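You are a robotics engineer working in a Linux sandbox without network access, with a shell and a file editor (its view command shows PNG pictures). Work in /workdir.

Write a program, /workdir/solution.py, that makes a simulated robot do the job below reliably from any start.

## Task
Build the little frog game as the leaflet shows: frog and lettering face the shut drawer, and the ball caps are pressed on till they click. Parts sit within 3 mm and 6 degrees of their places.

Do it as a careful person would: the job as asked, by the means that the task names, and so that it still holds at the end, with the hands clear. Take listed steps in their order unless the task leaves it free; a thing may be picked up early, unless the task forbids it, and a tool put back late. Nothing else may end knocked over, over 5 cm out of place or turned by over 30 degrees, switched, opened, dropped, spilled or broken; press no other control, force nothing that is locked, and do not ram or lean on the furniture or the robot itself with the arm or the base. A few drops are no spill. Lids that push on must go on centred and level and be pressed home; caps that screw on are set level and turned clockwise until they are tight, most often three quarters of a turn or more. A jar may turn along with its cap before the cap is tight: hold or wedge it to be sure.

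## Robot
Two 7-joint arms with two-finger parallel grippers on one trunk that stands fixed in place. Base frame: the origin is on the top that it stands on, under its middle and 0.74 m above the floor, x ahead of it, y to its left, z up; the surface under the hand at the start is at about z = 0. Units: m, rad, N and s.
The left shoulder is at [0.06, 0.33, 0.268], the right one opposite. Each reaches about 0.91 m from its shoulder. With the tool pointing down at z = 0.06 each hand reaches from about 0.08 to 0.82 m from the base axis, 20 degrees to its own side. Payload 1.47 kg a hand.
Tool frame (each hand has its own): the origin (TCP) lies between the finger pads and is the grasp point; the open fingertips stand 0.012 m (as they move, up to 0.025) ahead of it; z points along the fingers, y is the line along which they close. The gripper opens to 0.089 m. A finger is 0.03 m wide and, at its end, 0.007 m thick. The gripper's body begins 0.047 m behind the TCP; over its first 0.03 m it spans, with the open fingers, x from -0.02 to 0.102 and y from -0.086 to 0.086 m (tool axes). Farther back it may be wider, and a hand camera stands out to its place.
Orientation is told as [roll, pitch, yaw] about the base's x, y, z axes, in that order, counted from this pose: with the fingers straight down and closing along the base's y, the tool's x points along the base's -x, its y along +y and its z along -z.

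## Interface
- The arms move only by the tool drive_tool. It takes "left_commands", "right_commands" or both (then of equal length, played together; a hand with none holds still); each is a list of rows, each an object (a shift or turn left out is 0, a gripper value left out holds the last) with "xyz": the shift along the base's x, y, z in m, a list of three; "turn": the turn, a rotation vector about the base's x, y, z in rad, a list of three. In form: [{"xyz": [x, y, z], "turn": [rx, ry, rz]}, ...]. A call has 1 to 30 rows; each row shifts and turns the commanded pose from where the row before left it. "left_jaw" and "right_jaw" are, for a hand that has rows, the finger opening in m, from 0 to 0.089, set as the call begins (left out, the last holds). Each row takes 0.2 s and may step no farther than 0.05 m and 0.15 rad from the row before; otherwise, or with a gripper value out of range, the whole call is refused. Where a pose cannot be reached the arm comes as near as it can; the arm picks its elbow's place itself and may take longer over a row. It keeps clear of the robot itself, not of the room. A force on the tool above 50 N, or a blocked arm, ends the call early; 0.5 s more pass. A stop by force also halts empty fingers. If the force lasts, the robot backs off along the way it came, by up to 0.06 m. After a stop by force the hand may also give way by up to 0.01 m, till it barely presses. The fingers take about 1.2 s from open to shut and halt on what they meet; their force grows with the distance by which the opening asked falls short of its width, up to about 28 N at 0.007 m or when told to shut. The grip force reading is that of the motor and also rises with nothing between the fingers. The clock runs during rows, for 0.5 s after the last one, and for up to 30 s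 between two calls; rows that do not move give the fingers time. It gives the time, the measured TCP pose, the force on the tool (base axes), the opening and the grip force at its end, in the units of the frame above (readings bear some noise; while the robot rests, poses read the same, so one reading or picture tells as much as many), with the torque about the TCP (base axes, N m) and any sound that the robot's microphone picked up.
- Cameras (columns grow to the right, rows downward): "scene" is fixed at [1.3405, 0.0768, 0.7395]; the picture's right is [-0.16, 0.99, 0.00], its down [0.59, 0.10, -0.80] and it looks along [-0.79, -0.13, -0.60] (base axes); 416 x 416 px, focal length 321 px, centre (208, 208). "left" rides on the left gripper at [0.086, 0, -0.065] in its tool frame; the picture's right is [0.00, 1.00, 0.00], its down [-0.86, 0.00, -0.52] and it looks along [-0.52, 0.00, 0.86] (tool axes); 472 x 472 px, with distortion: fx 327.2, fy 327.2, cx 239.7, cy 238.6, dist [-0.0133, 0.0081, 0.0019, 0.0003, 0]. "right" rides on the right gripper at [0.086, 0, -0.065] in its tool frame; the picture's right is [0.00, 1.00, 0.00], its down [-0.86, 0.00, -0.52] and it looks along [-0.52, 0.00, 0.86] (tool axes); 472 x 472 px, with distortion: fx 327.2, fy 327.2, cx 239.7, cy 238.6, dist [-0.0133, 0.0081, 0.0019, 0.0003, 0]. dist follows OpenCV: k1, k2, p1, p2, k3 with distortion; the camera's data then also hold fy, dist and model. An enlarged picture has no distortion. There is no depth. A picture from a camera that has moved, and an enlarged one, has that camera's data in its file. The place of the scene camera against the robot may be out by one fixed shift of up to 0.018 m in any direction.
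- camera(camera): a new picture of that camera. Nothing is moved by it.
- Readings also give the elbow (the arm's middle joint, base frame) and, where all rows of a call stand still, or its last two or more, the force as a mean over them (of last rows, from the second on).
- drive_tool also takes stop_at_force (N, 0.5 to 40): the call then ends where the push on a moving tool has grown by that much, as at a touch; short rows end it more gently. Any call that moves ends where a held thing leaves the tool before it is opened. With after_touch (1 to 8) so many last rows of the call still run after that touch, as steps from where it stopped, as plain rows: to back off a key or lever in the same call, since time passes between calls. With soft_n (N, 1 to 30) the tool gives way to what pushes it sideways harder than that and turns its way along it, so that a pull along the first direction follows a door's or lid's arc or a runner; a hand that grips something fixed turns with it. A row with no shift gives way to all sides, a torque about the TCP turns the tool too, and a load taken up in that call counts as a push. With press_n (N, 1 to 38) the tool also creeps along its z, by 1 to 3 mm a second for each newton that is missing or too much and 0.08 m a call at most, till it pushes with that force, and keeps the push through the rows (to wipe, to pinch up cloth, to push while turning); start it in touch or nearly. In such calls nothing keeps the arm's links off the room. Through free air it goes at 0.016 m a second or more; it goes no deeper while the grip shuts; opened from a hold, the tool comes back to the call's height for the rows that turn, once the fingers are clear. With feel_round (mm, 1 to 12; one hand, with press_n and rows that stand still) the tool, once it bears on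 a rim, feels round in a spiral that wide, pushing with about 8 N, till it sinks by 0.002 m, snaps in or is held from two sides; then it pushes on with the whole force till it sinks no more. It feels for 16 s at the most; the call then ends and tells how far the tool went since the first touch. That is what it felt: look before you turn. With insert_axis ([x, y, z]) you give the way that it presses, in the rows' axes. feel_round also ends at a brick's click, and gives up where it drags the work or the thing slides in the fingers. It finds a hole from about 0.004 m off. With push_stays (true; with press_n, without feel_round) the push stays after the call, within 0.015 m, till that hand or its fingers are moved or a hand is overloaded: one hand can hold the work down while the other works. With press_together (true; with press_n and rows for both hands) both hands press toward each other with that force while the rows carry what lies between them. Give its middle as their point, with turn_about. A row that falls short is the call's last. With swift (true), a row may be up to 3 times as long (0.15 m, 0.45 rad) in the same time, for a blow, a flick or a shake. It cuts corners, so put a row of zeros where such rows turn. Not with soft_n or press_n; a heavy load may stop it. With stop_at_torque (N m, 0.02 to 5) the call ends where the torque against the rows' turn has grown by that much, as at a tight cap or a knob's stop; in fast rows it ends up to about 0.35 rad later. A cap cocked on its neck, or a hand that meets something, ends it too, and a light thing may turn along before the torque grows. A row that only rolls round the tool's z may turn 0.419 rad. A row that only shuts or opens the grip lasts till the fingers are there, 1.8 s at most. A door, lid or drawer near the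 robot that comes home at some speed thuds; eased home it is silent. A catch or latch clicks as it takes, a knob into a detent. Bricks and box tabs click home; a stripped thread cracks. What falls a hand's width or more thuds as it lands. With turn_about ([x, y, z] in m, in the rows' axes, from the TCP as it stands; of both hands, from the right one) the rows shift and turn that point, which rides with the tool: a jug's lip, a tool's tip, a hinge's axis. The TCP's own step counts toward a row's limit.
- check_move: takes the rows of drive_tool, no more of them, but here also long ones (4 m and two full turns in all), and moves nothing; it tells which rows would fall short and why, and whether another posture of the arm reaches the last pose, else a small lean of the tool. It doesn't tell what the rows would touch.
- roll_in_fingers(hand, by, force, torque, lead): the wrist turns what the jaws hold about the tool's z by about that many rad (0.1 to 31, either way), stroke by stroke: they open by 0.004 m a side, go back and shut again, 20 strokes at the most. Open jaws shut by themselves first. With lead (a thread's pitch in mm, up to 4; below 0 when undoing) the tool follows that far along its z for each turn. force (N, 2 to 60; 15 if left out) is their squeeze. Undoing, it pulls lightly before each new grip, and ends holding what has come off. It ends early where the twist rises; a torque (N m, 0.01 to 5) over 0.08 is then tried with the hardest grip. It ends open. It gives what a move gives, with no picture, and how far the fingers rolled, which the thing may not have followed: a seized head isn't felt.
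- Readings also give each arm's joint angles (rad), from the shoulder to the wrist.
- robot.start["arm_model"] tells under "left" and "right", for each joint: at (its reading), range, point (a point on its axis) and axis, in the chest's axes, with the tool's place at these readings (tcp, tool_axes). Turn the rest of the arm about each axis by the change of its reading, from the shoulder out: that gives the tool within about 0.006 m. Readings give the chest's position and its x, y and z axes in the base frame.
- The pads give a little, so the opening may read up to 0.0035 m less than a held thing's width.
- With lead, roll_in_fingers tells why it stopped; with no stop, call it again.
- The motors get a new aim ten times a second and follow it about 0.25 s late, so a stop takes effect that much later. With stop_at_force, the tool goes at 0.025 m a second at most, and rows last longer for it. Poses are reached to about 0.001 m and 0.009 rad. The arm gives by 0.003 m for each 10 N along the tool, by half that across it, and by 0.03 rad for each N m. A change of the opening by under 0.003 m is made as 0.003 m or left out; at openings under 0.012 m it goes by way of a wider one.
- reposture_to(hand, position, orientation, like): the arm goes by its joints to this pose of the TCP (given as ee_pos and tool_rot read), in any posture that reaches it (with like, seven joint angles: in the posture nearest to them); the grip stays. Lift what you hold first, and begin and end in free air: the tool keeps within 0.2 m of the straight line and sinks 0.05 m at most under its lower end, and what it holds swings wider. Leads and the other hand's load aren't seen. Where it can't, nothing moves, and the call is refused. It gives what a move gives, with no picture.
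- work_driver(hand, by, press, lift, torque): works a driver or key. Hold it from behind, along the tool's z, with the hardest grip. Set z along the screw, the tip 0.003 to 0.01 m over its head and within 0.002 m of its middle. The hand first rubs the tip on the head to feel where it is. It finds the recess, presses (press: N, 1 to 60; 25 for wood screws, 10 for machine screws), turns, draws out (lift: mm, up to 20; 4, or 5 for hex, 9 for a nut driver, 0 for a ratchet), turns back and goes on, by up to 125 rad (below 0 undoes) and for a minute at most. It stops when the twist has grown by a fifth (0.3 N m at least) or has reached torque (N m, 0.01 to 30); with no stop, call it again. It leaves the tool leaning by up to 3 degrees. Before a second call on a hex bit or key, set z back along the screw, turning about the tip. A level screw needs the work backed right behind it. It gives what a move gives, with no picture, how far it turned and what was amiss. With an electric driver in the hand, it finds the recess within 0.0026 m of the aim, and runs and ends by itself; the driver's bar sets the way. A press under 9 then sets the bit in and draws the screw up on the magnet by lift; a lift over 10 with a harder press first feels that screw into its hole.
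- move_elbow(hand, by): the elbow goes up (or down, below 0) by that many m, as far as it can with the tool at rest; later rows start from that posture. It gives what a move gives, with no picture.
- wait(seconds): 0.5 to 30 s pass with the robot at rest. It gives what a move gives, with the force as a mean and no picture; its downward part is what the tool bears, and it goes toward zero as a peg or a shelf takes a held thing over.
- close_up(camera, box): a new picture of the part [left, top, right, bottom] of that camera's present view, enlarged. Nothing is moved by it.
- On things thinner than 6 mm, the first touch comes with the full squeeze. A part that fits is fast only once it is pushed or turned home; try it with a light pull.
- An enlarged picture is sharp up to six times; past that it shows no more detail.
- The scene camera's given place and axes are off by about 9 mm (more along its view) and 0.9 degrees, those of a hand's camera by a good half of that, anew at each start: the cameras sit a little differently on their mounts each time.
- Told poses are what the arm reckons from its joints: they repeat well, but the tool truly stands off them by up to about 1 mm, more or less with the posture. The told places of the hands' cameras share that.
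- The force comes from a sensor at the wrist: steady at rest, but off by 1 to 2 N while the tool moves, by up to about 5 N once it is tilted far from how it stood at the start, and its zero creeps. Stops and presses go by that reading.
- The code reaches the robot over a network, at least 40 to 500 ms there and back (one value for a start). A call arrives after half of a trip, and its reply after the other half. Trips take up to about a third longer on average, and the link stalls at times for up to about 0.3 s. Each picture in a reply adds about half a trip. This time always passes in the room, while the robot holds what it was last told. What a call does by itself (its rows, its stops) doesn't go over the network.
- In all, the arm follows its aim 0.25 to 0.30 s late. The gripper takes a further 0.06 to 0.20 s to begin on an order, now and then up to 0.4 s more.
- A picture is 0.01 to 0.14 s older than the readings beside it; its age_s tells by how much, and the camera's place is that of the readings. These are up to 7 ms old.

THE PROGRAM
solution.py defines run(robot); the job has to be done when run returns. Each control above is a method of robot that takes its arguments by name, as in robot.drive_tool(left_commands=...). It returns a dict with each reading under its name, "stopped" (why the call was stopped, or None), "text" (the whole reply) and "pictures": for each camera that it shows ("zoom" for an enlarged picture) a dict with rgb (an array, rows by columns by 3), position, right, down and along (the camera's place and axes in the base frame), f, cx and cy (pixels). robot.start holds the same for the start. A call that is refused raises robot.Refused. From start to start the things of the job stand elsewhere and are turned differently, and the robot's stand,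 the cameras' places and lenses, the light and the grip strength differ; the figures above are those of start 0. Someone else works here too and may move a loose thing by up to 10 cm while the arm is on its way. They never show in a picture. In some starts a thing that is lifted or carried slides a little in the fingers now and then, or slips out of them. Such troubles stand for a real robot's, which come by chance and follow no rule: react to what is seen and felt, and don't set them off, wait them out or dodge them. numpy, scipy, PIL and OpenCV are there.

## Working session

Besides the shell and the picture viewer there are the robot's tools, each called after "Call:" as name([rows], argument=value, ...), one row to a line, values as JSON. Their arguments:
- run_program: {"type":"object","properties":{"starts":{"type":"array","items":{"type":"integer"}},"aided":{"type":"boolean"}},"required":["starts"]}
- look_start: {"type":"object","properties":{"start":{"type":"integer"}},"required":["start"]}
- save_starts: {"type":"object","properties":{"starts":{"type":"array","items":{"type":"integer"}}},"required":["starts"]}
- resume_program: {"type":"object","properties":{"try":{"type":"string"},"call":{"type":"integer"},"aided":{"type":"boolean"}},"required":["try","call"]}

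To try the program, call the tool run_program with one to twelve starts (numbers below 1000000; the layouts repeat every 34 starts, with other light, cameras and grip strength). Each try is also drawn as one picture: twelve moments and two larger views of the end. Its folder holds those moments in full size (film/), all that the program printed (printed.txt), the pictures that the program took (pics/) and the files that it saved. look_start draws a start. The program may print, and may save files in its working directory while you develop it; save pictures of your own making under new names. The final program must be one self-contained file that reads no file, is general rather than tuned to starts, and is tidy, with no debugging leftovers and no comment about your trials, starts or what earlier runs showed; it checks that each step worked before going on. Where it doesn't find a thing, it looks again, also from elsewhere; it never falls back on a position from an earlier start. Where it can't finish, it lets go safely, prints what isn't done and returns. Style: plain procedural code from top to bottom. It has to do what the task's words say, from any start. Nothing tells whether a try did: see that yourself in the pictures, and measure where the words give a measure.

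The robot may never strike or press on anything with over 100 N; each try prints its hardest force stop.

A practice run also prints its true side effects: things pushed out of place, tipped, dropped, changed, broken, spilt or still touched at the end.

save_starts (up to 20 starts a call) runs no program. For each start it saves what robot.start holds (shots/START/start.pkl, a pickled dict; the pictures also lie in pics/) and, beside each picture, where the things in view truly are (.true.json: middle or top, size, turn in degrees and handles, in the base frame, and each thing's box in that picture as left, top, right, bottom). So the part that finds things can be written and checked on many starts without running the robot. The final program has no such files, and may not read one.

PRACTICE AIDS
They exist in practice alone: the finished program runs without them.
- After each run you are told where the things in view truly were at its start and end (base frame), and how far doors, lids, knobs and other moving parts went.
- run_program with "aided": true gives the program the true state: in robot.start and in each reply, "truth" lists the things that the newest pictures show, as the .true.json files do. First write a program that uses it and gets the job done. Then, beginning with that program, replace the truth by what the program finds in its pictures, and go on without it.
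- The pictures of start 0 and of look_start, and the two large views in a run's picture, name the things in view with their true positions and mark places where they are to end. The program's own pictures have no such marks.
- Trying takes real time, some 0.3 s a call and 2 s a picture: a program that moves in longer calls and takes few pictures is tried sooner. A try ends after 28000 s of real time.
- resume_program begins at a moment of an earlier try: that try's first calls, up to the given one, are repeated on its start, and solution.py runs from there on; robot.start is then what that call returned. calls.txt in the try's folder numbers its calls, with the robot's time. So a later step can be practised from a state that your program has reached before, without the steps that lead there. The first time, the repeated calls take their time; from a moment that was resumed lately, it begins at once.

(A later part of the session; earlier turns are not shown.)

```bash
cd /workdir; cat src/80_handling.py
```

```text
# ---------------------------------------------------------------- picking up and putting down

# How freely a fit may move each of these, from hardly to far: (reach, leeway).
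BASE_TRIALS = [(3, (1.5, 1.5, 0.4, 0.002, 0.002, 0.008)), (8, (5, 5, 0.5, 0.002, 0.002, 0.03)), (25, on_table(25))]
HOLD_TRIALS = [(3, (0.5, 0.3, 0.4, 0.004, 0.01, 0.004)), (8, (4, 0.5, 4, 0.01, 0.15, 0.01)), (20, (10, 0.5, 10, 0.02, 0.4, 0.02))]
SEAT_TRIALS = [(4, (1, 1, 0.2, 0.004, 0.004, 0.015)), (8, (4, 4, 4, 0.1, 0.1, 0.1))]


def base_fit(name, views, trials, least=30):
    """The case or a rack as the views show it, or None if they don't show that many points of its outline."""
    pose = flat(*WORLD[name]['pose'][:2, 3], yaw_of(WORLD[name]['pose']))
    if name == 'case':
        body = best_fit(body_of(name, pose), views, others_than(name), trials)
    else:
        body = best_fit(filled(name, pose), views, others_than(name, *contents(name)), trials)
    trace('refit', name, views[0]['camera'], body['score'], sum(m['total'] for m in body['matches']), six(inv(pose) @ body['pose']))
    return body if body['score'] > 0.5 and sum(len(match['points']) for match in body['matches']) > least else None


def refit(name, views, trials=BASE_TRIALS[:2]):
    """Corrects the pose of the case or a rack, and so of all that is in it; tells whether it is seen there."""
    body = base_fit(name, views, trials)
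    if body:
        move_base(name, body['pose'])
    return bool(body)


def confirm(name):
    """Looks at a thing from where the hand is and corrects its pose. Gives the name of what isn't seen there, if any."""
    body = WORLD[name]
    if name == 'case':
        return None if refit(name, [look()]) else name
    if body.get('base') or body['kind'] in BOARDS:
        views, base = [look()], body['base']
        base_seen = not base or refit(base, views)
        found = best_fit(body, views, others_than(name), SEAT_TRIALS[:1])
        trace('confirm', name, found['score'], six(inv(body['pose']) @ found['pose']))
        if found['score'] < (0.4 if base_seen else 0.65):
            return base if base == 'case' and not base_seen else name
        body.update(pose=found['pose'], seat=base and inv(WORLD[base]['pose']) @ found['pose'])
        return None
    middle, radius = extent(body)
    ends = turned([centred(body)], (0, 180) if body['kind'] == 'cap' else (0,))  # from afar, a cap's two ends look alike
    starts = turned(ends, (0, -12, 12, -24, 24, -36, 36))
    found = locate(body['kind'], [look('right', middle, radius + 25)], others_than(name), middle, 20, starts)
    trace('confirm', name, found['merit'], found['score'], six(inv(body['pose']) @ found['pose']))
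    if found['merit'] < 0.6:
        return name
    body['pose'] = found['pose']
    return None


def apart(first, second):
    """How far the same thing at two poses lies from itself, at the most."""
    return norm(corners_of(first) - corners_of(second), axis=1).max()


def approach(name, choose):
    """Brings the open hand round a thing, with the grasp that choose gives for where it lies.

    A thing that can't be made out from the hand's last stop is trusted once a search has found it at the same place.
    """
    trusted = False
    for _ in range(6):
        grasp = choose()
        if not grasp:
            return None
        trace('grasp', name, grasp['cost'], six(grasp['tool']), grasp['jaw'], grasp.get('swings'))
        ARM['used'].append((name, grasp['tool']))
        planned = dict(WORLD[name])
        travel(planned['pose'] @ grasp['tool'] @ shift(z=-STAND_OFF), grasp['jaw'])
        lost = confirm(name)
        if lost and not trusted:
            trusted = stays_put(lost)
        elif apart(planned, WORLD[name]) < 8:
            goal = WORLD[name]['pose'] @ grasp['tool']
            if not drive([goal @ shift(z=15 - STAND_OFF), goal], stop_at_force=5) and at(goal):
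                return grasp
            drive([goal @ shift(z=-STAND_OFF)])
    raise Failed(f'the hand could not get at the {name}')


def flat_in_pads(hold, grasp):
    """The nearest hold that the pads allow: they leave a part free only to slide and turn in their plane."""
    slide = hold @ inv(grasp['hold'])
    return shift(slide[0, 3], 0, slide[2, 3]) @ spin(np.arctan2(slide[0, 2], slide[0, 0]) * Y_AXIS) @ grasp['hold']


def take(name, choose):
    """Grips a thing; gives the grasp, or None if there is none."""
    for _ in range(4):
        grasp = approach(name, choose)
        if not grasp:
            return None
        set_jaw(0)
        if grasp.get('rough') and ARM['width'] > 8:
            grasp.update(span=ARM['width'], width=ARM['width'])
        if grasp['width'] - 3.5 < ARM['width'] < grasp['span'] + 3.5:
            off = inv(ARM['tool']) @ WORLD[name]['pose'] @ grasp['tool']
            ARM.update(held=name, hold=flat_in_pads(off @ grasp['hold'], grasp), grasp=dict(grasp, taken=ARM['tool']), heard='')
            WORLD[name]['base'] = None
            return grasp
        let_go(grasp['jaw'], STAND_OFF)
    shun(name)
    raise Failed(f'the {name} could not be gripped')


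def let_go(width, back=55):
    if ARM['held']:
        move_base(ARM['held'], held_body()['pose'])
        ARM['held'] = None
    set_jaw(width)
    drive([ARM['tool'] @ shift(z=-back)], pace=15, stop_at_force=15)


def check_grip():
    if abs(ARM['width'] - ARM['grasp']['width']) > 0.5 * ARM['grasp']['width'] or 'left the tool' in (ARM['reading']['stopped'] or ''):
        raise Failed(f"the {ARM['held']} slipped from the fingers")


def lift():
    """Lifts the held part off; a board that was pinched at a slant swings into line as it rises."""
    top = corners_of(WORLD[ARM['held']])[:, 2].max()
    drive([raised(ARM['tool'], top + 10) if ARM['grasp'].get('swings') else shift(z=25) @ ARM['tool']], stop_at_force=15)
    check_grip()


def measure_hold(views, trials=HOLD_TRIALS, enough=0.55):
    """Finds the held part, which may have slid or turned between the pads; short of a good enough fit, it searches widely.

    Tells whether the part is seen.
    """
    ARM['hold'] = flat_in_pads(ARM['hold'], ARM['grasp'])
    part, others, tool = held_body(), others_than(), ARM['tool']
    views = [dict(view, screens=view['screens'][:-1]) for view in views]
    best = best_fit(part, views, others, trials, tool, 0.15)
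    trace('hold', len(views), best['score'], six(inv(tool) @ best['pose'] @ inv(part['pose']) @ tool))
    if best['score'] < enough:
        pads = tool @ shift(z=finger_tip(ARM['width']) - 12)
        slides = [pads @ shift(x, 0, z) @ spin(turn * Y_AXIS) @ inv(pads)
                  for x, z in ((0, 0), (-9, 0), (9, 0), (0, 9)) for turn in np.linspace(-0.6, 0.6, 9)]
        slid = max((fit(dict(part, pose=slide @ part['pose']), views, others, *HOLD_TRIALS[1], tool, 0.15) for slide in slides),
                   key=lambda found: found['score'])
        trace('hold wide', slid['score'], six(inv(tool) @ slid['pose'] @ inv(part['pose']) @ tool))
        best = slid if slid['score'] > best['score'] + 0.15 else best
    if best['score'] > 0.35:
        ARM['hold'] = inv(tool) @ best['pose']
    return best['score'] > 0.35


def inspect_hold():
    """Shows the held part to the scene camera, which then sees any slide that the hand's camera can't.

    A cap is shown between the fingers, since they hide it from the side; all else is shown broadside.
    """
    turns = (30, -30, 0, 150, -150) if WORLD[ARM['held']]['kind'] == 'cap' else (90, -90, 60, -60, 120, -120)
    place = WORLD['case']['pose'][:3, 3]
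    sight = told_eye(ARM['start']['pictures']['scene'])[:3, 3] - place
    poses = [raised(upright(*place, np.arctan2(sight[1], sight[0]) + turn * DEG), 130) for turn in turns]
    points, boxes = obstacles(), moving_boxes()
    for pose in [shift(z=rise) @ pose for rise in (0, 40, 80, 120) for pose in poses]:
        _, room, chain = (each[0] for each in postures([pose]))
        if room > 0.05 and gap_at(points, pose, chain, boxes, 30) > 25:
            travel(pose)
            break
    middle, radius = extent(held_body())
    if not measure_hold([look(), look('scene', middle, radius + 40)], enough=0.85):
        raise Failed(f"the {ARM['held']} isn't seen in the hand")


def views_at(base):
    """Views of the held part at the case or rack that it is to go in, lined up with that, and whether that is seen there."""
    own = look()
    middle, radius = extent(held_body())
    seen = ARM['held'] != 'drawer' and refit(base, [own])
    if seen:
        scene = look('scene', middle - [0, 0, 25], radius + 60)
        found = base_fit(base, [scene], [(4, (2, 2, 0.01, 1e-4, 1e-4, 1e-4))], 8)
    else:
        scene = look('scene', extent(WORLD[base])[0], 1.7 * extent(WORLD[base])[1])
        found = base_fit(base, [scene], BASE_TRIALS)
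        if found and base == 'case' and apart(body_of(base, found['pose']), WORLD[base]) > 2:
            move_base(base, found['pose'])
    if found:
        scene['centre'] = scene['centre'] + project(scene, carry(found['pose'] @ inv(WORLD[base]['pose']), middle)) - project(scene, middle)
    return [own, scene], bool(seen or found) or base != 'case'


def follow(way, beyond, force):
    """Moves the held part slowly along a straight way and a little beyond, till it meets something."""
    ahead = unit(way[-1][:3, 3] - way[0][:3, 3])
    drive([pose @ inv(ARM['hold']) for pose in (shift(*ahead * 5) @ way[0], shift(*ahead * beyond) @ way[-1])], 2.5, stop_at_force=force)
    check_grip()
    trace('follow', six(inv(way[-1]) @ held_body()['pose']))


def shortfall(way):
    """How far the held part stands before the end of a way."""
    return (way[-1] - held_body()['pose'])[:3, 3] @ unit(way[-1][:3, 3] - way[0][:3, 3])


def ease_down(way):
    """A board that binds in its grooves pushes the hand aside at each stop, so it is sent on from there as long as it gains."""
    before = np.inf
    while 2 < shortfall(way) < before - 1:
        before = shortfall(way)
        drive([shift(z=-before - 3) @ ARM['tool']], 2.5, stop_at_force=5)
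        check_grip()
        trace('eased', six(inv(way[-1]) @ held_body()['pose']))
    return shortfall(way) < 9


def present_grasp():
    return dict(ARM['grasp'], hold=ARM['hold'], reserve=-0.06)


def hover(name, base, inspected):
    """Brings the held part to the start of its way in, as measured there. Gives that way.

    The cameras may see the part badly there, so a seeming slide is checked in the open.
    """
    trusted = False
    for _ in range(6):
        pair = best_pair([present_grasp()], ways_in(name, base), obstacles())
        if not pair or (name == 'drawer' and not boards_in_reach()):
            raise Failed(f'the {name} has no way in as it is held')
        planned = WORLD[base]['pose']
        travel(pair['way'][0] @ inv(ARM['hold']))
        views, seen = views_at(base)
        if not seen and not trusted:
            trusted = stays_put(base)
            continue
        before = held_body()
        seen = measure_hold(views, *((HOLD_TRIALS[:1], 0) if inspected else ()))
        if not seen and name == 'drawer':
            raise Failed("the drawer isn't seen in the hand")
        way = [WORLD[base]['pose'] @ inv(planned) @ pose for pose in pair['way']]
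        if not inspected and name != 'drawer' and (not seen or apart(before, held_body()) > 4):
            inspect_hold()
            inspected = True
        elif apart(held_body(), dict(before, pose=way[0])) < 9:
            return way
    raise Failed(f'the {name} could not be lined up')


def press_cap(way, may_feel):
    """Presses the held cap on to its pin, for which it may first feel round; tells whether it clicked."""
    down = [0, 0, -1]
    if may_feel and 3 < shortfall(way) < 12 and 'snap' not in ARM['heard']:
        stay(2, press_n=18, feel_round=5, insert_axis=down)
    for force in (12, 20, 28, 38):
        if 'snap' not in ARM['heard'] and abs(shortfall(way)) < 3.5 and norm((way[-1] - held_body()['pose'])[:2, 3]) < 7:
            stay(8, press_n=force, insert_axis=down)
            check_grip()
    trace('pressed', shortfall(way), ARM['heard'])
    return 'snap' in ARM['heard']


NUDGES = [(0, 0), (0, 0), (-1.5, 0), (1.5, 0), (0, -1.5), (0, 1.5), (0, 0), (-1.8, -1.8), (1.8, 1.8), (-1.8, 1.8), (1.8, -1.8)]


def put_in(name, base='case'):
    """Lowers or slides the held part in and lets go; where it catches, it is measured and lined up anew."""
    kind = WORLD[name]['kind']
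    for attempt, (x, y) in enumerate(NUDGES[1:] if kind == 'drawer' else NUDGES):
        inspected = attempt in (1, 6) and kind != 'drawer'
        if inspected:
            inspect_hold()
        way = hover(name, base, inspected)
        nudge = shift(*WORLD[base]['pose'][:3, :3] @ ((y, 0, x) if kind == 'drawer' else (x, y, 0)))
        follow([nudge @ pose for pose in way], *((0, 4) if kind == 'drawer' else (3, 5)))
        seat = inv(WORLD[base]['pose']) @ way[-1]
        drop = min(abs(seat[2, 3] - place[2, 3]) for place in seats(name, base))
        seat = shift(0, -shortfall(way) * (kind == 'drawer'), -drop) @ seat
        if kind == 'drawer':
            went_in = seat[1, 3] > -245
        elif kind == 'cap':
            went_in = press_cap(way, attempt > 0)
        elif kind in BOARDS:
            went_in = ease_down(way)
        else:
            went_in = shortfall(way) < min(3, 6.5 - drop)
        if went_in:
            let_go(ARM['grasp']['width'] + 8)
            WORLD[name].update(base=base, seat=seat, pose=WORLD[base]['pose'] @ seat, pressed=True)
            return
        stay(1)
        drive([way[0] @ inv(ARM['hold'])], pace=15, stop_at_force=20)
        check_grip()
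    raise Failed(f'the {name} would not go in')


def set_down(pose):
    """Lays the held part on the table."""
    name, way = ARM['held'], way_down(pose)[0][1]
    travel(way[0] @ inv(ARM['hold']))
    measure_hold([look()])
    follow(way, 3, 3)
    let_go(ARM['grasp']['jaw'])
    WORLD[name]['pose'] = shift(*extent(WORLD[name])[0][:2]) @ centred(dict(WORLD[name], pose=pose))
    if name == 'frog' and pose[2, 2] < 0.99:
        find_again(name)


def put_back():
    """Sets the held part down where it was taken from; the table straightens it if it has turned between the pads."""
    tool = ARM['grasp']['taken']
    measure_hold([look()])
    travel(shift(z=20 - lowest(tool, *moving_boxes())) @ tool)
    drive([tool], 2.5, stop_at_force=8)
    ARM['hold'] = inv(ARM['tool']) @ WORLD[ARM['held']]['pose']
    let_go(ARM['grasp']['jaw'])


def rack_pair(name, choices):
    """The best of the grasps for putting a part back into its rack, if it has one.

    A board that stands there already is stood more upright, or else turned round.
    """
    body, points = WORLD[name], obstacles(name)
    ways = ways_in(name, body['rack']) if 'rack' in body else []
    rises = [poses[0][2, 2] - body['pose'][2, 2] if body['base'] else 1 for _, poses in ways]
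    better = [way for way, rise in zip(ways, rises) if rise > 0.5]
    about = [way for way, rise in zip(ways, rises) if abs(rise) < 0.2 and way[1][0][:3, 1] @ body['pose'][:3, 1] < 0]
    return best_pair(choices, better, points) or best_pair(choices, about if body['kind'] in BOARDS else [], points)


def drag(name):
    """Draws a part that the fingers can't get round toward more room, with their tips on its top."""
    def choose():
        points = obstacles(name)
        choices = pickable(name, WORLD[name]['pose'], points, touches(WORLD[name]), 300)
        return best_pair([dict(touch, jaw=0) for touch in choices], ways_out(name), points)

    touch = approach(name, choose)
    if not touch:
        shun(name)
        raise Failed(f'there is no way to move the {name}')
    move, push = touch['way'][-1] @ inv(touch['way'][0]), dict(press_n=max(1, 5 + ARM['force'][2]), insert_axis=[0, 0, -1])
    trace('drag', move[:3, 3])
    stay(6, **push)
    drive([move @ ARM['tool']], 2.5, stop_at_force=12, **push)
    let_go(0)
    WORLD[name]['pose'] = move @ WORLD[name]['pose']
    find_again(name)


def move_aside(name, kept_free):
    """Puts a part back into its rack, or else lays it down at a handy place."""
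    def choose():
        body, points = WORLD[name], obstacles(name)
        choices = pickable(name, body['pose'], points, edge_grasps(body['kind']) if body['kind'] in BOARDS else None)
        pair = rack_pair(name, choices)
        if pair or body['kind'] in BOARDS:
            return pair and dict(pair, racked=True)
        pose = place_aside(name, choices, kept_free)
        if pose is not None:
            return best_pair(choices, way_down(pose), points)
        return next(iter(pickable(name, body['pose'], points, rough_grasps(body), 40)), None)

    grasp = take(name, choose)
    if not grasp:
        return drag(name)
    lift()
    if grasp.get('swings'):
        inspect_hold()
    if grasp.get('racked'):
        put_in(name, WORLD[name]['rack'])
    elif grasp.get('rough'):
        lay_anywhere(kept_free)
        find_again(name)
    else:
        set_down(grasp['way'][-1])


def lay_anywhere(kept_free=None):
    """Lowers what the hand holds on to a free place of the table, whichever way up it is, and lets go."""
    name = ARM['held']
    places = free_spots(name, corners_of(WORLD['case']) if kept_free is None else kept_free)
    if not places:
        return put_back()
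    tool = upright(*places[0], 0, azimuth(places[0]) + PI)
    travel(shift(z=35 - lowest(tool, *moving_boxes())) @ tool)
    drive([shift(z=finger_tip(ARM['width']) + 2) @ tool], 2.5, stop_at_force=3)
    let_go(min(89, ARM['width'] + 14))
    WORLD[name]['lost'] = True


def free_hand():
    """After a mishap: puts away what the hand still holds, or looks for what has fallen out of it."""
    name = ARM['held']
    set_jaw(0)
    if name == 'case':
        let_go(ARM['grasp']['jaw'])
    elif ARM['width'] < 2.5:
        WORLD[name].update(pose=held_body()['pose'], lost=True, pressed='snap' in ARM['heard'])
        ARM['held'] = None
        find_again(name)
    elif name == 'drawer':
        put_back()
    elif ARM['grasp'].get('stubborn') and WORLD[name]['kind'] not in BOARDS:
        lay_anywhere()
    else:
        ARM['grasp']['stubborn'] = True
        inspect_hold()
        if rack_pair(name, [present_grasp()]):
            return put_in(name, WORLD[name]['rack'])
        pose = None if WORLD[name]['kind'] in BOARDS else place_aside(name, [present_grasp()], corners_of(WORLD['case']))
        if pose is None:
            raise Failed(f'there is no place for the {name}')
        set_down(pose)
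```

View /tmp/a.png

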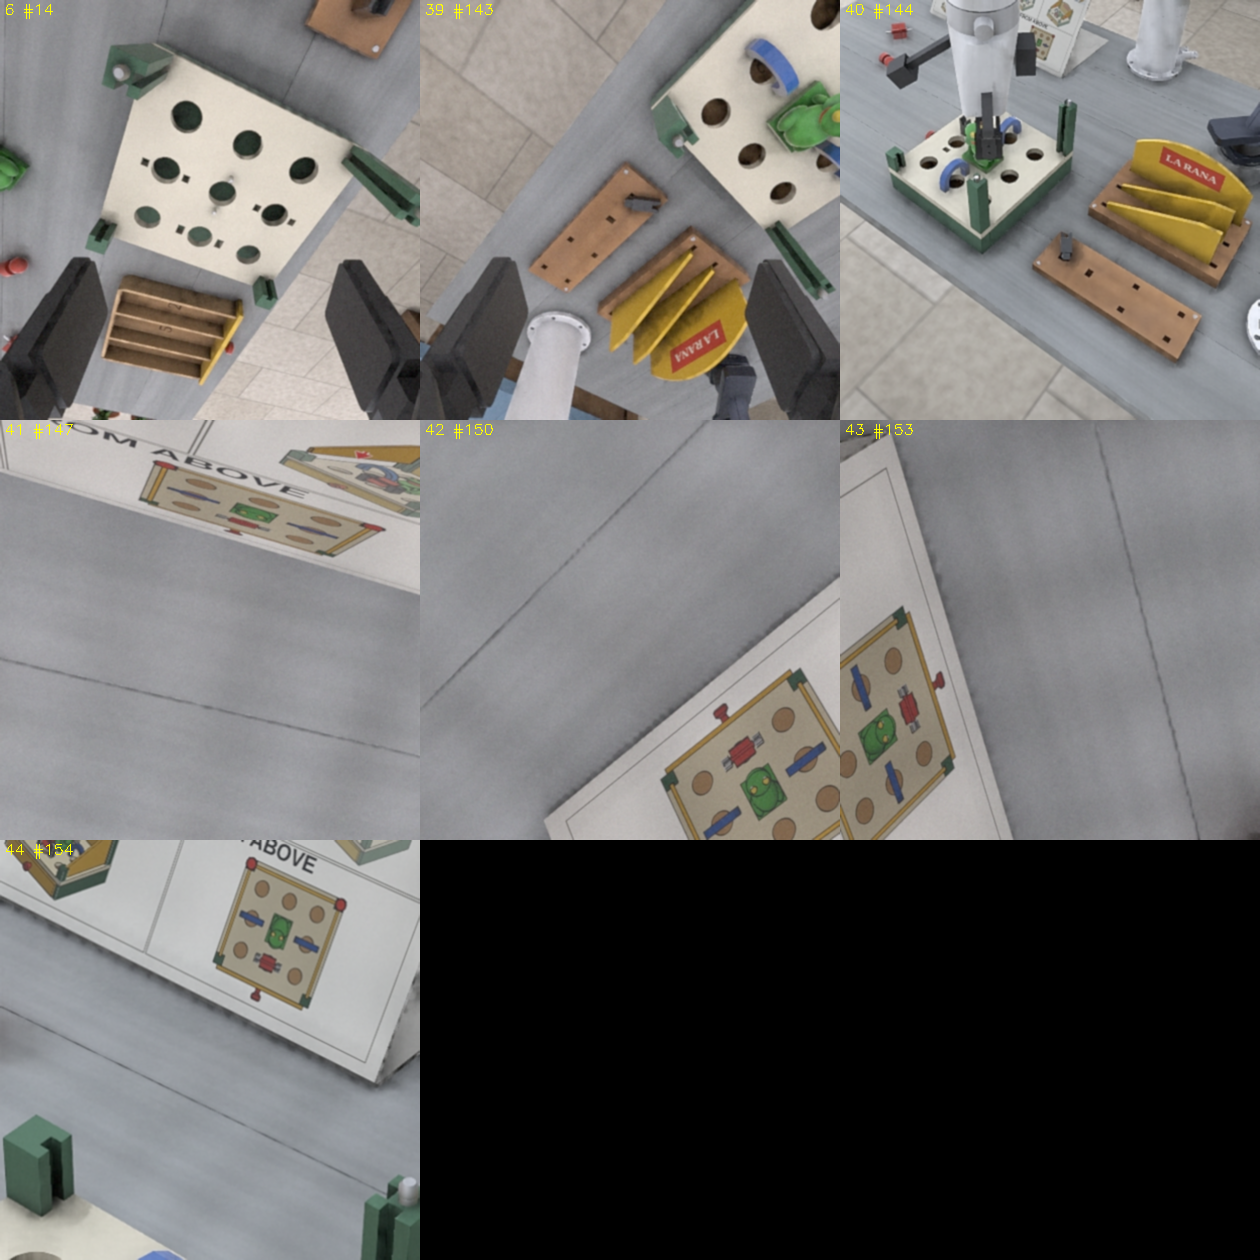

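```bash
cd /workdir; cat dev/off.py; cat dev/hook.py; cat src/20_models.py | sed -n 1,178p
```

```text
"""offline helpers: exec src into this namespace"""
import glob,pickle,sys,time,json
for _f in sorted(glob.glob('/workdir/src/[0-9]*.py')): exec(compile(open(_f).read(),_f,'exec'))
np.set_printoptions(precision=2,suppress=True,linewidth=170)
def kload(run,tag):
    P=pickle.load(open(glob.glob(f'/workdir/runs/{run}*/k_{tag}.pkl')[0],'rb'));h=P['hand'];r=P['reading']
    hh=h if h!='scene' else 'right'
    T=frame(Rotation.from_euler('xyz',r[hh+'_tool_rot']).as_matrix()@np.diag([-1.,1,-1]),1000*np.array(r[hh+'_ee_pos']))
    if h not in GREY: GREY[h]=table_grey(pickle.load(open('/workdir/shots/0/start.pkl','rb'))['pictures'][h]);MOUNT.setdefault(h,np.eye(4))
    return view_of(P,h,hand_body(T,r[hh+'_width']*1000))
def draw(view,bodies,others=[],size=520,txt='',found=True):
    k=size/view['size'];im=cv2.resize((255*(view['rgb'][:,:,::-1]/255)**.75).astype(np.uint8),(size,size),interpolation=cv2.INTER_CUBIC)
    for b in bodies:
        p,n,c=outline(dict(view,screens=[s for s in view['screens'] if 'kind' not in s]),b,[o for o in others+bodies if o is not b])
        for q in (project(view,carry(b['pose'],p))+.5)*k-.5: cv2.circle(im,tuple((q*16).astype(int)),20,(255,0,255),-1,cv2.LINE_AA,4)
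        for m in b.get('matches',[]):
            if m['view'] is view and found:
                for q in (m['pixels']+.5)*k-.5: cv2.circle(im,tuple((q*16).astype(int)),12,(255,255,0),-1,cv2.LINE_AA,4)
    cv2.putText(im,txt,(4,14),0,.5,(0,255,255),1);return im
def sheet(ims,cols,f='/tmp/a.png'):
    h=max(i.shape[0] for i in ims);w=max(i.shape[1] for i in ims)
    ims=[np.pad(i,((0,h-i.shape[0]),(0,w-i.shape[1]),(0,0))) for i in ims]
    while len(ims)%cols: ims.append(np.zeros_like(ims[0]))
    cv2.imwrite(f,np.vstack([np.hstack(ims[i:i+cols]) for i in range(0,len(ims),cols)]))
def six(T): return np.r_[T[:3,3],Rotation.from_matrix(T[:3,:3]).as_rotvec()/DEG]
def ortho(view,T,lim,px=520,grid=5):
    """view re-projected on the x-y plane of T"""
    a0,a1,b0,b1=lim;s=max(a1-a0,b1-b0)/px
    A,B=np.meshgrid(np.arange(a0,a1,s),np.arange(b1,b0,-s))
    im=sample(view['rgb'],project(view,carry(T,np.dstack([A,B,0*A]))))[:,:,::-1]
    im=(255*(im/255.)**.6).astype(np.uint8).copy();o=im.copy()
    for k in np.arange(np.ceil(a0/grid)*grid,a1,grid):
        x=int(round((k-a0)/s));cv2.line(o,(x,0),(x,9999),(255,255,0),1);[cv2.putText(i,'%g'%k,(x+2,12),0,0.38,(255,0,255),1) for i in(im,o)]
    for k in np.arange(np.ceil(b0/grid)*grid,b1,grid):
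        y=int(round((b1-k)/s));cv2.line(o,(0,y),(9999,y),(255,255,0),1);[cv2.putText(i,'%g'%k,(2,y-2),0,0.38,(255,0,255),1) for i in(im,o)]
    return cv2.addWeighted(im,0.75,o,0.25,0)
XZ=spin(PI/2*X_AXIS); YZ=spin(PI/2*Z_AXIS)@XZ
def rundir(run):
    a=str(run).split('.');return glob.glob('/workdir/runs/%03d_start%s'%(int(a[0]),a[1] if len(a)>1 else '*'))[0]
def startof(run): return int(rundir(run).split('start')[1])
class FakeRobot:
    def __init__(s,n): s.start=pickle.load(open(f'/workdir/shots/{n}/start.pkl','rb'))
KIND={'game case':'case','score drawer':'drawer','frog':'frog','ball cap':'cap','mill wheel':'wheel','mill post':'post','bridge':'bridge','back board':'back','side board':'side','leaflet':'leaflet'}
def true_body(t):
    k=KIND[t['name']];c=1000*np.array(t['centre']);T=flat(c[0],c[1],t['yaw']*DEG,c[2])
    if k=='leaflet': return body_of(k,flat(c[0],c[1],t['yaw']*DEG)@shift(0,-96.5,0))
    if k=='cap' and t['tilt']>45: T=T@spin(PI/2*Y_AXIS)
    co=corners_of(body_of(k,np.eye(4)));m=(co.min(0)+co.max(0))/2
    if k=='case': m[2]=88.5
    return body_of(k,T@shift(*-m))
def truth_of(n):
    return [true_body(t) for t in json.load(open(f'/workdir/shots/{n%34}/pics/000_scene.true.json'))['things']]
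def vload(run,n,state=False):
    d=pickle.load(open(rundir(run)+f'/v_{n:03d}.pkl','rb'));v=d['view'];v['rgb']=v['rgb'].astype(np.float32)
    GREY.update(d['grey'])
    if state:
        MOUNT.update(d['mount']);WORLD.clear();WORLD.update({k:body_of(*b) if type(b) is tuple else dict(b,pieces=PIECES[b['kind']]) for k,b in d['world'].items()});ARM.update(held=d['held'],hold=d['hold'],tool=d['tool'],width=d['width'])
    v['masks']=colour_masks(np.log(v['rgb']+4)-GREY[v['camera']]);v['screens']=[hand_body(d['tool'],d['width'])];v['d']=d
    if v['camera']=='scene' and 'joints' in d:
        if 'start' not in ARM: ARM['start']=FakeRobot(0).start
        v['screens'].append(arm_body(forward([d['joints']])[2][0],d['tool']))
    if d['held']: v['screens'].append(body_of(d['held'].split()[0],d['tool']@d['hold']))
    return v
def sload(run,tag):
    s=pickle.load(open(rundir(run)+f'/s_{tag}.pkl','rb'))
    ARM.update(s['arm']);MOUNT.update(s['mount']);GREY.update(s['grey']);WORLD.clear();WORLD.update({k:dict(b,pieces=PIECES[b['kind']]) for k,b in s['world'].items()});return s['more']
def nviews(run): return len(glob.glob(rundir(run)+'/v_*.pkl'))
SYM={'cap':360,'wheel':180,'post':180,'bridge':180}
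def errs(tr):
    o=[]
    for k,b in WORLD.items():
        c=[t for t in tr if t['kind']==b['kind']]
        if not c: continue
        t=min(c,key=lambda t:norm(extent(t)[0]-extent(b)[0]));d=norm(extent(t)[0]-extent(b)[0])
        ax=2 if b['kind']=='cap' else 0
        a=(np.arctan2(*b['pose'][1::-1,ax])-np.arctan2(*t['pose'][1::-1,ax]))/DEG;m=SYM.get(b['kind'],360);a=(a+m/2)%m-m/2
        o.append('%s %.0f/%.0f'%(k,d,a)+('(%.2f)'%b['merit'] if 'merit' in b else '')+(' !!!' if d>8 or abs(a)>12 else ''))
    return '  '.join(o)+' missing %s'%[p for p in PARTS if p not in WORLD]
def world_from_truth(n):
    begin(FakeRobot(n))
    for b in truth_of(n):
        k=b['kind'];name=k if k in('case','leaflet') else new_name(k)
        if k=='cap': b['pose']=b['pose']@spin(PI*Z_AXIS) if b['pose'][2,0]<0 else b['pose']
        if k in('cap','wheel','frog','drawer'): b['pose'][2,3]-=corners_of(b)[:,2].min()
        WORLD[name]=b
    WORLD['board rack']=body_of('board rack',WORLD['back']['pose']@inv(SLOTS['board rack'][0][1]))
    WORLD['peg rack']=body_of('peg rack',WORLD['post 1']['pose']@inv(SLOTS['peg rack'][0][1]))
# ---- development hooks
import pickle as _pickle, time as _time, glob as _glob, traceback as _tb
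np.set_printoptions(precision=1, suppress=True, linewidth=200)
_print = print
def print(*a):
    with open('log.txt', 'a') as f: _print(*a, file=f)
DEV = dict(calls=0, views=0, truth=None, quiet=False)
def six(T): return np.r_[T[:3,3], Rotation.from_matrix(T[:3,:3]).as_rotvec()/DEG]
_KIND={'game case':'case','score drawer':'drawer','frog':'frog','ball cap':'cap','mill wheel':'wheel','mill post':'post','bridge':'bridge','back board':'back','side board':'side','leaflet':'leaflet'}
def true_body(t):
    k=_KIND[t['name']];c=1000*np.array(t['centre']);T=flat(c[0],c[1],t['yaw']*DEG,c[2])
    if k=='leaflet': return body_of(k,flat(c[0],c[1],t['yaw']*DEG)@shift(0,-96.5,0))
    if k=='cap' and t['tilt']>45: T=T@spin(PI/2*Y_AXIS)
    co=corners_of(body_of(k,np.eye(4)));m=(co.min(0)+co.max(0))/2
    if k=='case': m[2]=88.5
    return body_of(k,T@shift(*-m))
class _Proxy:
    def __init__(s, robot): s._r = robot; s.start = robot.start; s.Refused = robot.Refused
    def __getattr__(s, name):
        f = getattr(s._r, name)
        def call(**kw):
            DEV['calls'] += 1
            r = f(**kw)
            if r.get('truth'): DEV['truth'] = r['truth']
            if name in ('camera', 'close_up'): return r
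            extra = [l for l in r['text'].split('\n') if l.split(':')[0] not in r and 'joints allow' not in l and l.strip()]
            opts = {k: (round(v, 4) if isinstance(v, float) else v) for k, v in kw.items() if 'commands' not in k and k not in ('position', 'orientation', 'like')}
            print('   #%d %.0fs %s' % (DEV['calls'], r['time_s'], name[:5]), len(kw.get('right_commands', [])), opts or '', 1000*np.array(r['right_ee_pos']), 'F', np.array(r['right_force']),
                  'w %.1f' % (1000*r['right_width']), 'j', np.array(r['right_joint angles'])[[2, 6]], (r['stopped'] or '')[:95], extra or '', 'HEARD ' + r['heard'] if r.get('heard') else '')
            return r
        return call
_look = look
def look(camera='right', middle=None, radius=None):
    DEV['truth'] = None
    v = _look(camera, middle, radius); DEV['views'] += 1; v['n'] = DEV['views']
    _pickle.dump(dict(view={k: (x if k != 'rgb' else x.astype(np.float16)) for k, x in v.items() if k not in ('masks', 'screens')}, joints=ARM['reading']['right_joint angles'], tool=ARM['tool'], width=ARM['width'], truth=DEV['truth'], grey=dict(GREY), mount=dict(MOUNT),
        world={k: _lean(b) for k, b in WORLD.items()}, held=ARM['held'], hold=ARM['hold'], call=DEV['calls']), open('v_%03d.pkl' % DEV['views'], 'wb'))
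    print('   #%d view %d %s' % (DEV['calls'], DEV['views'], camera))
    return v
def _lean(b): return {k: x for k, x in b.items() if k not in ('matches', 'pieces')}
def save_state(tag, **more):
    print('=== STATE', tag, 'call', DEV['calls'])
    arm = {k: x for k, x in ARM.items() if k not in ('robot', 'reading')}
    _pickle.dump(dict(arm=arm, world={k: _lean(b) for k, b in WORLD.items()}, mount=MOUNT, grey=GREY, dev=dict(DEV), more=more), open('s_%s.pkl' % tag, 'wb'))
def load_state(robot, run, tag):
    a = str(run).split('.')
    s = _pickle.load(open(_glob.glob('/workdir/runs/%03d_start%s/s_%s.pkl' % (int(a[0]), a[1] if len(a) > 1 else '*', tag))[0], 'rb'))
    ARM.update(s['arm'], robot=robot); ARM.setdefault('heard', ''); ARM.setdefault('deadline', np.inf); ARM.setdefault('used', []); MOUNT.update(s['mount']); GREY.update(s['grey']); DEV.update(s['dev'])
    WORLD.clear(); WORLD.update({k: dict(b, pieces=PIECES[b['kind']]) for k, b in s['world'].items()})
    ARM.setdefault('sightings', [])
    if robot is not None: note(robot.start)
    return s['more']
def trace(*a): print('  *', *[round(float(x), 2) if isinstance(x, float) else x for x in a])
def truth(kind):
    look()
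    return [(np.array(t['centre'])*1000, t['yaw'], t.get('tilt')) for t in DEV['truth'] or [] if _KIND[t['name']] == kind]
def load_view(robot, run, tag, n):
    load_state(robot, run, tag); a = str(run).split('.')
    d = _pickle.load(open('/workdir/runs/%03d_start%s/v_%03d.pkl' % (int(a[0]), a[1], n), 'rb'))
    WORLD.clear(); WORLD.update({k: dict(b, pieces=PIECES[b['kind']]) for k, b in d['world'].items()})
    ARM.update(held=d['held'], hold=d['hold']); DEV.update(calls=d['call'], views=n)
    if d['held']: ARM.update(grasp=dict(hold=d['hold'], width=d['width'], jaw=d['width'] + 14, cost=0), origin=dict(WORLD[d['held']]))


# ---------------------------------------------------------------- the parts

FLOOR, DECK = 9.0, 58.0
SHORT_TOP, TALL_TOP, PIN_TOP = 93.0, 168.0, 177.0
LEAN = 1 / np.tan(60 * DEG)  # how far the leaflet's face leans back for each mm of height
SIDES = (-1, 1)
ALONG_X, ALONG_Y = spin(PI / 2 * Y_AXIS), spin(PI / 2 * X_AXIS)


def sockets(height, places):
    """Square holes in a top at that height, each given by its x, y and half sizes."""
    return [box('hole', (x - w, x + w), (y - d, y + d), (height, height + 0.02)) for x, y, w, d in places]


def case_pieces():
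    """Origin on the table under the middle; the opening faces -y."""
    pieces = [box('green', (-120, 120), (-110, 110), (3, FLOOR)),
              box('green', (-120, 120), (100, 110), (FLOOR, DECK - 12))]
    pieces += [box('green', (s * 100, s * 120), (-110, 110), (FLOOR, DECK - 12)) for s in SIDES]
    pieces += [box('cream', (-120, 120), (-110, 110), (DECK - 12, DECK))]
    pieces += [lathe('hole', [(16, DECK), (16, DECK + 0.02)], shift(x, y)) for x in (-68, 0, 68) for y in (-64, 2, 64)]
    pieces += sockets(DECK, [(x + s * 23.5, 2, 4.2, 4.6) for x in (-68, 68) for s in SIDES] + [(s * 26, -64, 4.6, 6.6) for s in SIDES])
    for s in SIDES:
        pieces += [box('green', (s * 98, s * 120), (-110, -88), (DECK, SHORT_TOP)),
                   box('green', (s * 98, s * 120), (88, 110), (DECK, TALL_TOP)),
                   lathe('steel', [(3.7, TALL_TOP), (3.7, PIN_TOP - 2), (2.6, PIN_TOP)], shift(s * 110, 100)),
                   lathe('steel', [(3, DECK), (3, DECK + 7), (1.8, DECK + 9)], shift(0, 2 + s * 22))]
    return pieces


def drawer_pieces():
    """Origin at the bottom, in the middle of the front plate's back; the knob faces -y."""
    flank = [(98, 0), (98, 185), (93, 195)]
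    pieces = [solid('wood', [(s * x, y, z) for s in SIDES for x, y in flank for z in (0, 4)]),
              box('wood', (-93, 93), (190, 195), (4, 32))]
    for s in SIDES:
        pieces += [solid('wood', [(s * x, y, z) for x, y in flank + [(93, 0)] for z in (4, 32)]),
                   box('wood', (s * 31.5, s * 36.5), (0, 190), (4, 32))]
    knob = shift(0, -8, 19) @ ALONG_Y
    return pieces + [box('yellow', (-108, 108), (-7.8, 0), (0.5, 37)), lathe('red', [(5.5, 0), (5.5, 9)], knob),
                     lathe('red', [(5.5, 9), (11, 13), (11, 20.5), (6.5, 23.5)], knob)]


def frog_pieces():
    """Origin under the middle of its plate; it faces -y."""
    pieces = [box('frog', (-23, 23), (-29, 29), (0, 10)), egg('frog', (0, 5, 29.5), (18, 24.5, 17), -0.58)]
    for s in SIDES:
        pieces += [egg('frog', (s * 16.3, 10.7, 21), (6.3, 16.4, 9.7), -0.1), egg('frog', (s * 12, -17, 21), (3.7, 3.7, 12))]
    pieces += [egg('frog', (0, -18.4, 38), (16.4, 16.7, 5.4), 0.16), egg('red', (0, -9.4, 45), (13.9, 11.5, 7.4)),
               egg('frog', (0, -14.1, 56), (17.8, 18.8, 6), -0.49)]
    return pieces + [egg('yellow', (s * 10, -10, 61), (5, 5, 5)) for s in SIDES]


def peg(colour, x, half_x, half_y):
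    return solid(colour, [(x + i * (half_x - cut), j * (half_y - cut), z)
                          for i in SIDES for j in SIDES for cut, z in ((0, 0), (0, -8), (2, -10))])


def bridge_pieces():
    """Origin between its shoulders."""
    ring = [[(r * np.cos(a), 17 + r * np.sin(a)) for r in (19, 29)] for a in np.linspace(0, PI, 9)]
    return ([peg('blue', s * 23.5, 3.6, 4) for s in SIDES]
            + [box('blue', (s * 19, s * 29), (-6, 6), (0, 17)) for s in SIDES]
            + [slab('blue', first + second, 6) for first, second in zip(ring, ring[1:])])


def post_pieces():
    """Origin at its shoulder; the notch runs along x."""
    prongs = [solid('black', [(x, s * y, z) for x in (-6, 6) for y, z in ((3, 27), (9, 27), (9, 40), (6, 40), (3, 33))])
              for s in SIDES]
    return [peg('black', 0, 4, 6), box('black', (-6, 6), (-9, 9), (0, 27))] + prongs


def wheel_pieces():
    """Origin in its middle; the axle runs along x."""
    return ([lathe('steel', [(1.5, -31), (2.4, -29), (2.4, 29), (1.5, 31)], ALONG_X), lathe('red', [(4.9, -19), (4.9, 19)], ALONG_X)]
            + [box('red', (-16, 16), (-19, 19), (-1.3, 1.3), spin(s * PI / 4 * X_AXIS)) for s in SIDES])


def cap_pieces():
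    """Origin under the middle of its foot."""
    return [lathe('red', [(12.5, 0), (12.5, 11), (7, 13)]),
            lathe('red', [(7, 13), (11, 18), (12.5, 24), (10.5, 31), (5.2, 35)])]


def back_pieces():
    """Origin in the middle of the bottom edge; the lettering faces -y."""
    arc = [(x, 132 - 147.3 + np.sqrt(147.3 ** 2 - x * x)) for x in np.linspace(-103, 103, 17)]
    return [slab('yellow', [(-103, 0), (103, 0)] + arc, 3), box('red', (-55, 55), (-3.2, -3), (72, 112))]


def side_pieces():
    """Origin in the middle of the bottom edge; the tall end is at +x."""
    return [slab('yellow', [(-93, 0), (93, 0), (93, 98), (60, 94), (-93, 30)], 3)]


@functools.lru_cache(maxsize=64)
def hand_boxes(width, play=0):
    """Low and high corners, in the tool's frame, of boxes that cover the gripper as it opens from this width by the play."""
    half, tip = width / 2, finger_tip(width)
    fingers = [(16, 7, 38.5, 0), (9, 14, 40, 8.5), (14, 17, 50, 39), (8, 28, 60, 45), (8, 48, 90, 58)]
    boxes = [((-x, x), (s * half, s * (half + play / 2 + y)), (tip - far, tip - near)) for x, y, far, near in fingers for s in SIDES]
    boxes += [((-24, 24), (-52, 52), (-100, -46)), ((-37, 37), (-52, 52), (-160, -100)), ((-46, 46), (-46, 46), (-230, -160)),
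              ((-58, -24), (-16, 16), (-122, -78)), ((24, 112), (-16, 16), (-104, -78)), ((72, 112), (-16, 16), (-78, -62))]
    return np.sort(np.array(boxes, float), axis=2).transpose(2, 0, 1)


def finger_tip(width):
    """How far the finger tips stand ahead of the tool's origin at this opening."""
    return np.sqrt(55 ** 2 - (width / 2 - 9) ** 2) - 30


def hand_body(pose, width):
    low, high = hand_boxes(width)
    return dict(pose=pose, pieces=[box('hand', *zip(a, b)) for a, b in zip(low[:10], high[:10])]
                + [box('hand', (-24, 24), (-52, 52), (-160, -46))])


def arm_body(chain, tool):
    """The arm's links and the hand's camera, as they hide things from the scene camera."""
    ball = egg('hand', (0, 0, 0), (52, 52, 52))['corners'][::5]
    ends = np.vstack([chain[[0, 3, 4, 6]], carry(tool, (0, 0, -150))])
    links = [solid('hand', np.vstack([first + ball, second + ball])) for first, second in zip(ends, ends[1:])]
    return dict(pose=np.eye(4), pieces=links + [box('hand', (24, 112), (-16, 16), (-104, -62), tool)])


PIECES = {'case': case_pieces(), 'drawer': drawer_pieces(), 'frog': frog_pieces(), 'bridge': bridge_pieces(),
          'post': post_pieces(), 'wheel': wheel_pieces(), 'cap': cap_pieces(), 'back': back_pieces(), 'side': side_pieces()}
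PIECES['peg rack'] = [box('wood', (-125, 125), (-40, 40), (0, 16.5))] + sockets(16.5, [(x, 0, 4.6, 6.6) for x in (-95, -45)])
PIECES['peg rack'] += sockets(16.5, [(x, s * 23.5, 4.6, 4.2) for x in (25, 100) for s in SIDES])
PIECES['board rack'] = [box('wood', (-120, 120), (-70, 70), (0, 22))] + sockets(22, [(0, y, 104.5, 3.6) for y in (-50, 0, 50)])
PIECES['leaflet'] = [solid('paper', [(x, y, z) for x in (-230, 230) for y, z in ((0, 0), (268 * LEAN, 268), (197, 0))])]
PIECES['robot'] = [box('steel', (-120, 85), (-33, 33), (0, 112)), lathe('steel', [(20, 0), (20, 500)])]
PIECES['robot'] += [lathe('steel', [(68, 0), (68, height)], shift(60, y)) for y, height in ((-330, 330), (330, 580))]

SLOTS = {'peg rack': [('post', flat(x, 0, 0, 16)) for x in (-95, -45)] + [('bridge', flat(x, 0, PI / 2, 16)) for x in (25, 100)],
         'board rack': [('back', shift(0, 50, 4))] + [('side', shift(0, y, 4)) for y in (0, -50)]}
PARTS = ['drawer', 'frog', 'bridge 1', 'bridge 2', 'post 1', 'post 2', 'wheel', 'back', 'side 1', 'side 2', 'cap 1', 'cap 2']
BOARDS = ('back', 'side')
WORLD = {}  # every known thing by name; a part that sits in the case or a rack also has that base and its seat there


def body_of(kind, pose):
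    return dict(kind=kind, pose=pose, pieces=PIECES[kind])


def corners_of(body):
    return carry(body['pose'], np.vstack([piece['corners'] for piece in body['pieces']]))


def extent(body):
    """The middle of a body and the radius of a ball round it."""
    corners = corners_of(body)
    middle = (corners.min(0) + corners.max(0)) / 2
    return middle, norm(corners - middle, axis=1).max()


SKINS = {kind: skin(pieces, np.clip(extent(body_of(kind, np.eye(4)))[1] / 35, 2.5, 8)) for kind, pieces in PIECES.items()}


def contents(name):
    return [part for part, body in WORLD.items() if body.get('base') == name]


def filled(kind, pose):
    """A body with the parts that sit in it; a rack that isn't known yet is full."""
    slots = [(WORLD[part]['kind'], WORLD[part]['seat']) for part in contents(kind)] if kind in WORLD else SLOTS.get(kind, [])
    extra = [solid(piece['colour'], carry(slot, piece['corners'])) for part, slot in slots for piece in PIECES[part]]
    return dict(kind=kind, pose=pose, pieces=PIECES[kind] + extra)


def move_base(name, pose):
    """Sets the pose of a thing, and of the parts that sit in it."""
    WORLD[name]['pose'] = pose
    for part in contents(name):
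        WORLD[part]['pose'] = pose @ WORLD[part]['seat']
```

```bash
cd /workdir; cat src/30_vision.py | sed -n 1,120p; cat dev/posttest.py; cat dev/searchtest.py
```

```text
# ---------------------------------------------------------------- seeing

MOUNT = {'right': np.eye(4), 'scene': np.eye(4)}  # where each camera truly is, seen from its told place
GREY = {}  # how a plain grey looks in each camera


def told_eye(picture):
    axes = np.array([picture['right'], picture['down'], picture['along']]).T
    return frame(axes, 1000 * np.asarray(picture['position']))


def table_grey(picture):
    """The commonest colour of the table's top ahead of the robot, as logarithms."""
    seen = carry(inv(told_eye(picture)), level_grid((450, -200, 0), 300, 8).reshape(-1, 3))
    pixels = ([picture['cx'], picture['cy']] + picture['f'] * seen[:, :2] / seen[:, 2:]).astype(int)
    pixels = pixels[(seen[:, 2] > 0) & (pixels.min(1) >= 0) & (pixels.max(1) < len(picture['rgb']))]
    logs = np.log(picture['rgb'][pixels[:, 1], pixels[:, 0]] + 4.0)
    tint = logs - logs.mean(1, keepdims=True)
    near = np.ones(len(logs), bool)
    for _ in range(5):
        distance = norm(tint - np.median(tint[near], 0), axis=1)
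        near = distance < max(0.1, np.quantile(distance, 0.2))
    return np.median(tint[near], 0) + np.median(logs[near])


def colour_masks(logs):
    """For each colour of the models, how much each pixel looks like it, from 0 to 1."""
    warm, lemon, light = logs[..., 0] - logs[..., 1], logs[..., 1] - logs[..., 2], logs.max(2)
    masks = dict(red=ramp(warm - 0.6 * np.maximum(lemon, 0), 0.27, 0.5),
                 yellow=ramp(lemon - abs(warm - 0.2), 0.42, 0.66),
                 frog=ramp(np.minimum(-1.4 * warm, lemon), 0.26, 0.44),
                 blue=ramp(-lemon, 0.25, 0.45))
    plain = 1 - np.max(list(masks.values()), 0)
    masks['wood'] = plain * ramp(np.minimum(warm, lemon), 0.07, 0.19)
    masks['green'] = plain * ramp(np.minimum(-warm, lemon + 0.15), 0.08, 0.2)
    plain = plain - masks['wood'] - masks['green']
    masks['hole'] = ramp(-light, -0.55, 0.55)
    masks['cream'] = plain * ramp(light, -0.3, 0.5)
    masks['grey'] = (1 - masks['green']) * np.minimum(1, plain + masks['wood'] * 0.5)
    masks['black'] = masks['grey'] * ramp(-light, 0.15, 0.75)
    return {colour: mask.astype(np.float32) for colour, mask in masks.items()}


def view_of(picture, camera, screens):
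    """A picture made ready for matching; the screens are the hand, the arm and the load as they stood."""
    rgb = cv2.GaussianBlur(picture['rgb'].astype(np.float32), (0, 0), 0.8)
    return dict(camera=camera, told=told_eye(picture), f=picture['f'], screens=screens, rgb=rgb, size=len(rgb),
                centre=np.array([picture['cx'], picture['cy']]) - 0.5,
                masks=colour_masks(np.log(rgb + 4) - GREY[camera]))


def eye_of(view):
    return view['told'] @ MOUNT[view['camera']]


def project(view, points, eye=None):
    seen = carry(inv(eye_of(view) if eye is None else eye), points)
    return view['centre'] + view['f'] * seen[..., :2] / np.maximum(seen[..., 2:], 1)


def rays(view, pixels):
    eye = eye_of(view)
    return eye[:3, 3], unit(np.c_[(pixels - view['centre']) / view['f'], np.ones(len(pixels))] @ eye[:3, :3].T)


def first_hits(origin, directions, bodies):
    """For each ray, how far it goes and the number of the piece that it meets (-1 for none)."""
    reach, which = np.full(len(directions), np.inf), np.full(len(directions), -1)
    number = 0
    for body in bodies:
        start, ways = carry(inv(body['pose']), origin), directions @ body['pose'][:3, :3]
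        for piece in body['pieces']:
            offset = piece['middle'] - start
            near = np.flatnonzero(offset @ offset - np.maximum(ways @ offset, 0) ** 2 < piece['radius'] ** 2)
            if len(near):
                slopes = ways[near] @ piece['planes'][:, :3].T + 1e-12
                steps = -(piece['planes'][:, :3] @ start + piece['planes'][:, 3]) / slopes
                enter = np.where(slopes < 0, steps, -np.inf).max(1)
                hit = (enter > 0) & (enter < np.where(slopes > 0, steps, np.inf).min(1)) & (enter < reach[near])
                reach[near[hit]], which[near[hit]] = enter[hit], number
            number += 1
    return reach, which


def colours_of(bodies):
    return np.array([piece['colour'] for body in bodies for piece in body['pieces']] + [''])


def rim_of(view, body, piece, spacing):
    """Points on the outline of one piece as the camera sees it, with their outward normals in the picture."""
    pixels = project(view, carry(body['pose'], piece['corners']))
    ring = cv2.convexHull(pixels.astype(np.float32), returnPoints=False)[:, 0]
    ring = np.r_[ring, ring[0]]
    sides = np.diff(pixels[ring], axis=0)
    lengths = norm(sides, axis=1)
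    marks = np.r_[0, np.cumsum(np.maximum(lengths / spacing, np.clip(lengths / 3 - 1, 1e-9, 3)).clip(0, 100))]
    places = np.linspace(0, marks[-1], max(8, int(marks[-1])), endpoint=False) + marks[-1] / 997
    side = np.minimum(np.searchsorted(marks, places) - 1, len(sides) - 1)
    share = ((places - marks[side]) / np.diff(marks)[side])[:, None]
    points = piece['corners'][ring[side]] * (1 - share) + piece['corners'][ring[side + 1]] * share
    return points, unit(sides[side, ::-1] * [1, -1])


def outline(view, body, others):
    """The points of a body that the view should show as a change of colour."""
    span = np.ptp(project(view, corners_of(body)), axis=0).max()
    spacing = np.clip(span / 45, 1.5, 9)
    eye = eye_of(view)
    parts = [(number, *rim_of(view, body, piece, spacing)) for number, piece in enumerate(body['pieces'])
             if piece['colour'] in view['masks'] and carry(inv(eye) @ body['pose'], piece['corners'])[:, 2].min() > 5]
    if not parts:
        return np.zeros((0, 3)), np.zeros((0, 2)), np.zeros(0, str)
    numbers = np.concatenate([np.full(len(points), number) for number, points, _ in parts])
    points, normals = (np.vstack([part[k] for part in parts]) for k in (1, 2))
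    places = carry(body['pose'], points)
    pixels = project(view, places)
    bodies = [body] + view['screens'] + others
    colours = colours_of(bodies)
"""offline: examine() on the saved fallen-post samples. usage: posttest.py part(0/1/a) [draw]"""
exec(open('/workdir/dev/off.py').read())
trace=lambda *a:None
S=[('47.450','again157',dict(name='post 2',spot=np.array([355.,40,6]),truth=(np.array([323,18,6.]),),first=44))]
for f in sorted(glob.glob('/workdir/runs/048*/s_post*.pkl')):
    m=pickle.load(open(f,'rb'))['more']
    if m['truth'][0][2]!=33 and m['truth'][0][2]!=34: S.append(('48.'+f.split('start')[1][:3],f.split('s_')[-1][:-4],m))
sel=sys.argv[1];ims=[]
for k,(run,tag,m) in enumerate(S):
    if sel in'01' and k%2!=int(sel) or sel not in'01a' and str(k) not in sel.split(','): continue
    sload(run,tag);vs=[vload(run,n) for n in range(m['first'],m['first']+4)];vs=vs[:1+[v['camera'] for v in vs].index('scene')]
    close_views=lambda *a:vs
    t=time.time();b=examine(m['name'],m['spot']);err=norm(carry(b['pose'],(0,0,15))-m['truth'][0])
    print(k,run,tag,m['truth'][0],'merit %.2f score %.2f overlap %.2f err %.1f'%(b['merit'],b['score'],b['overlap'],err),'MISS' if err>6 else '','%.1fs'%(time.time()-t),flush=True)
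    if len(sys.argv)>2: ims+=[draw(v,[b],others_than(m['name']),size=330,txt=str(k),found=False) for v in (vs[:-1]+vs)[:3]]
if ims: sheet(ims,6 if len(ims)>6 else 3)cat: dev/searchtest.py: No such file or directory
```

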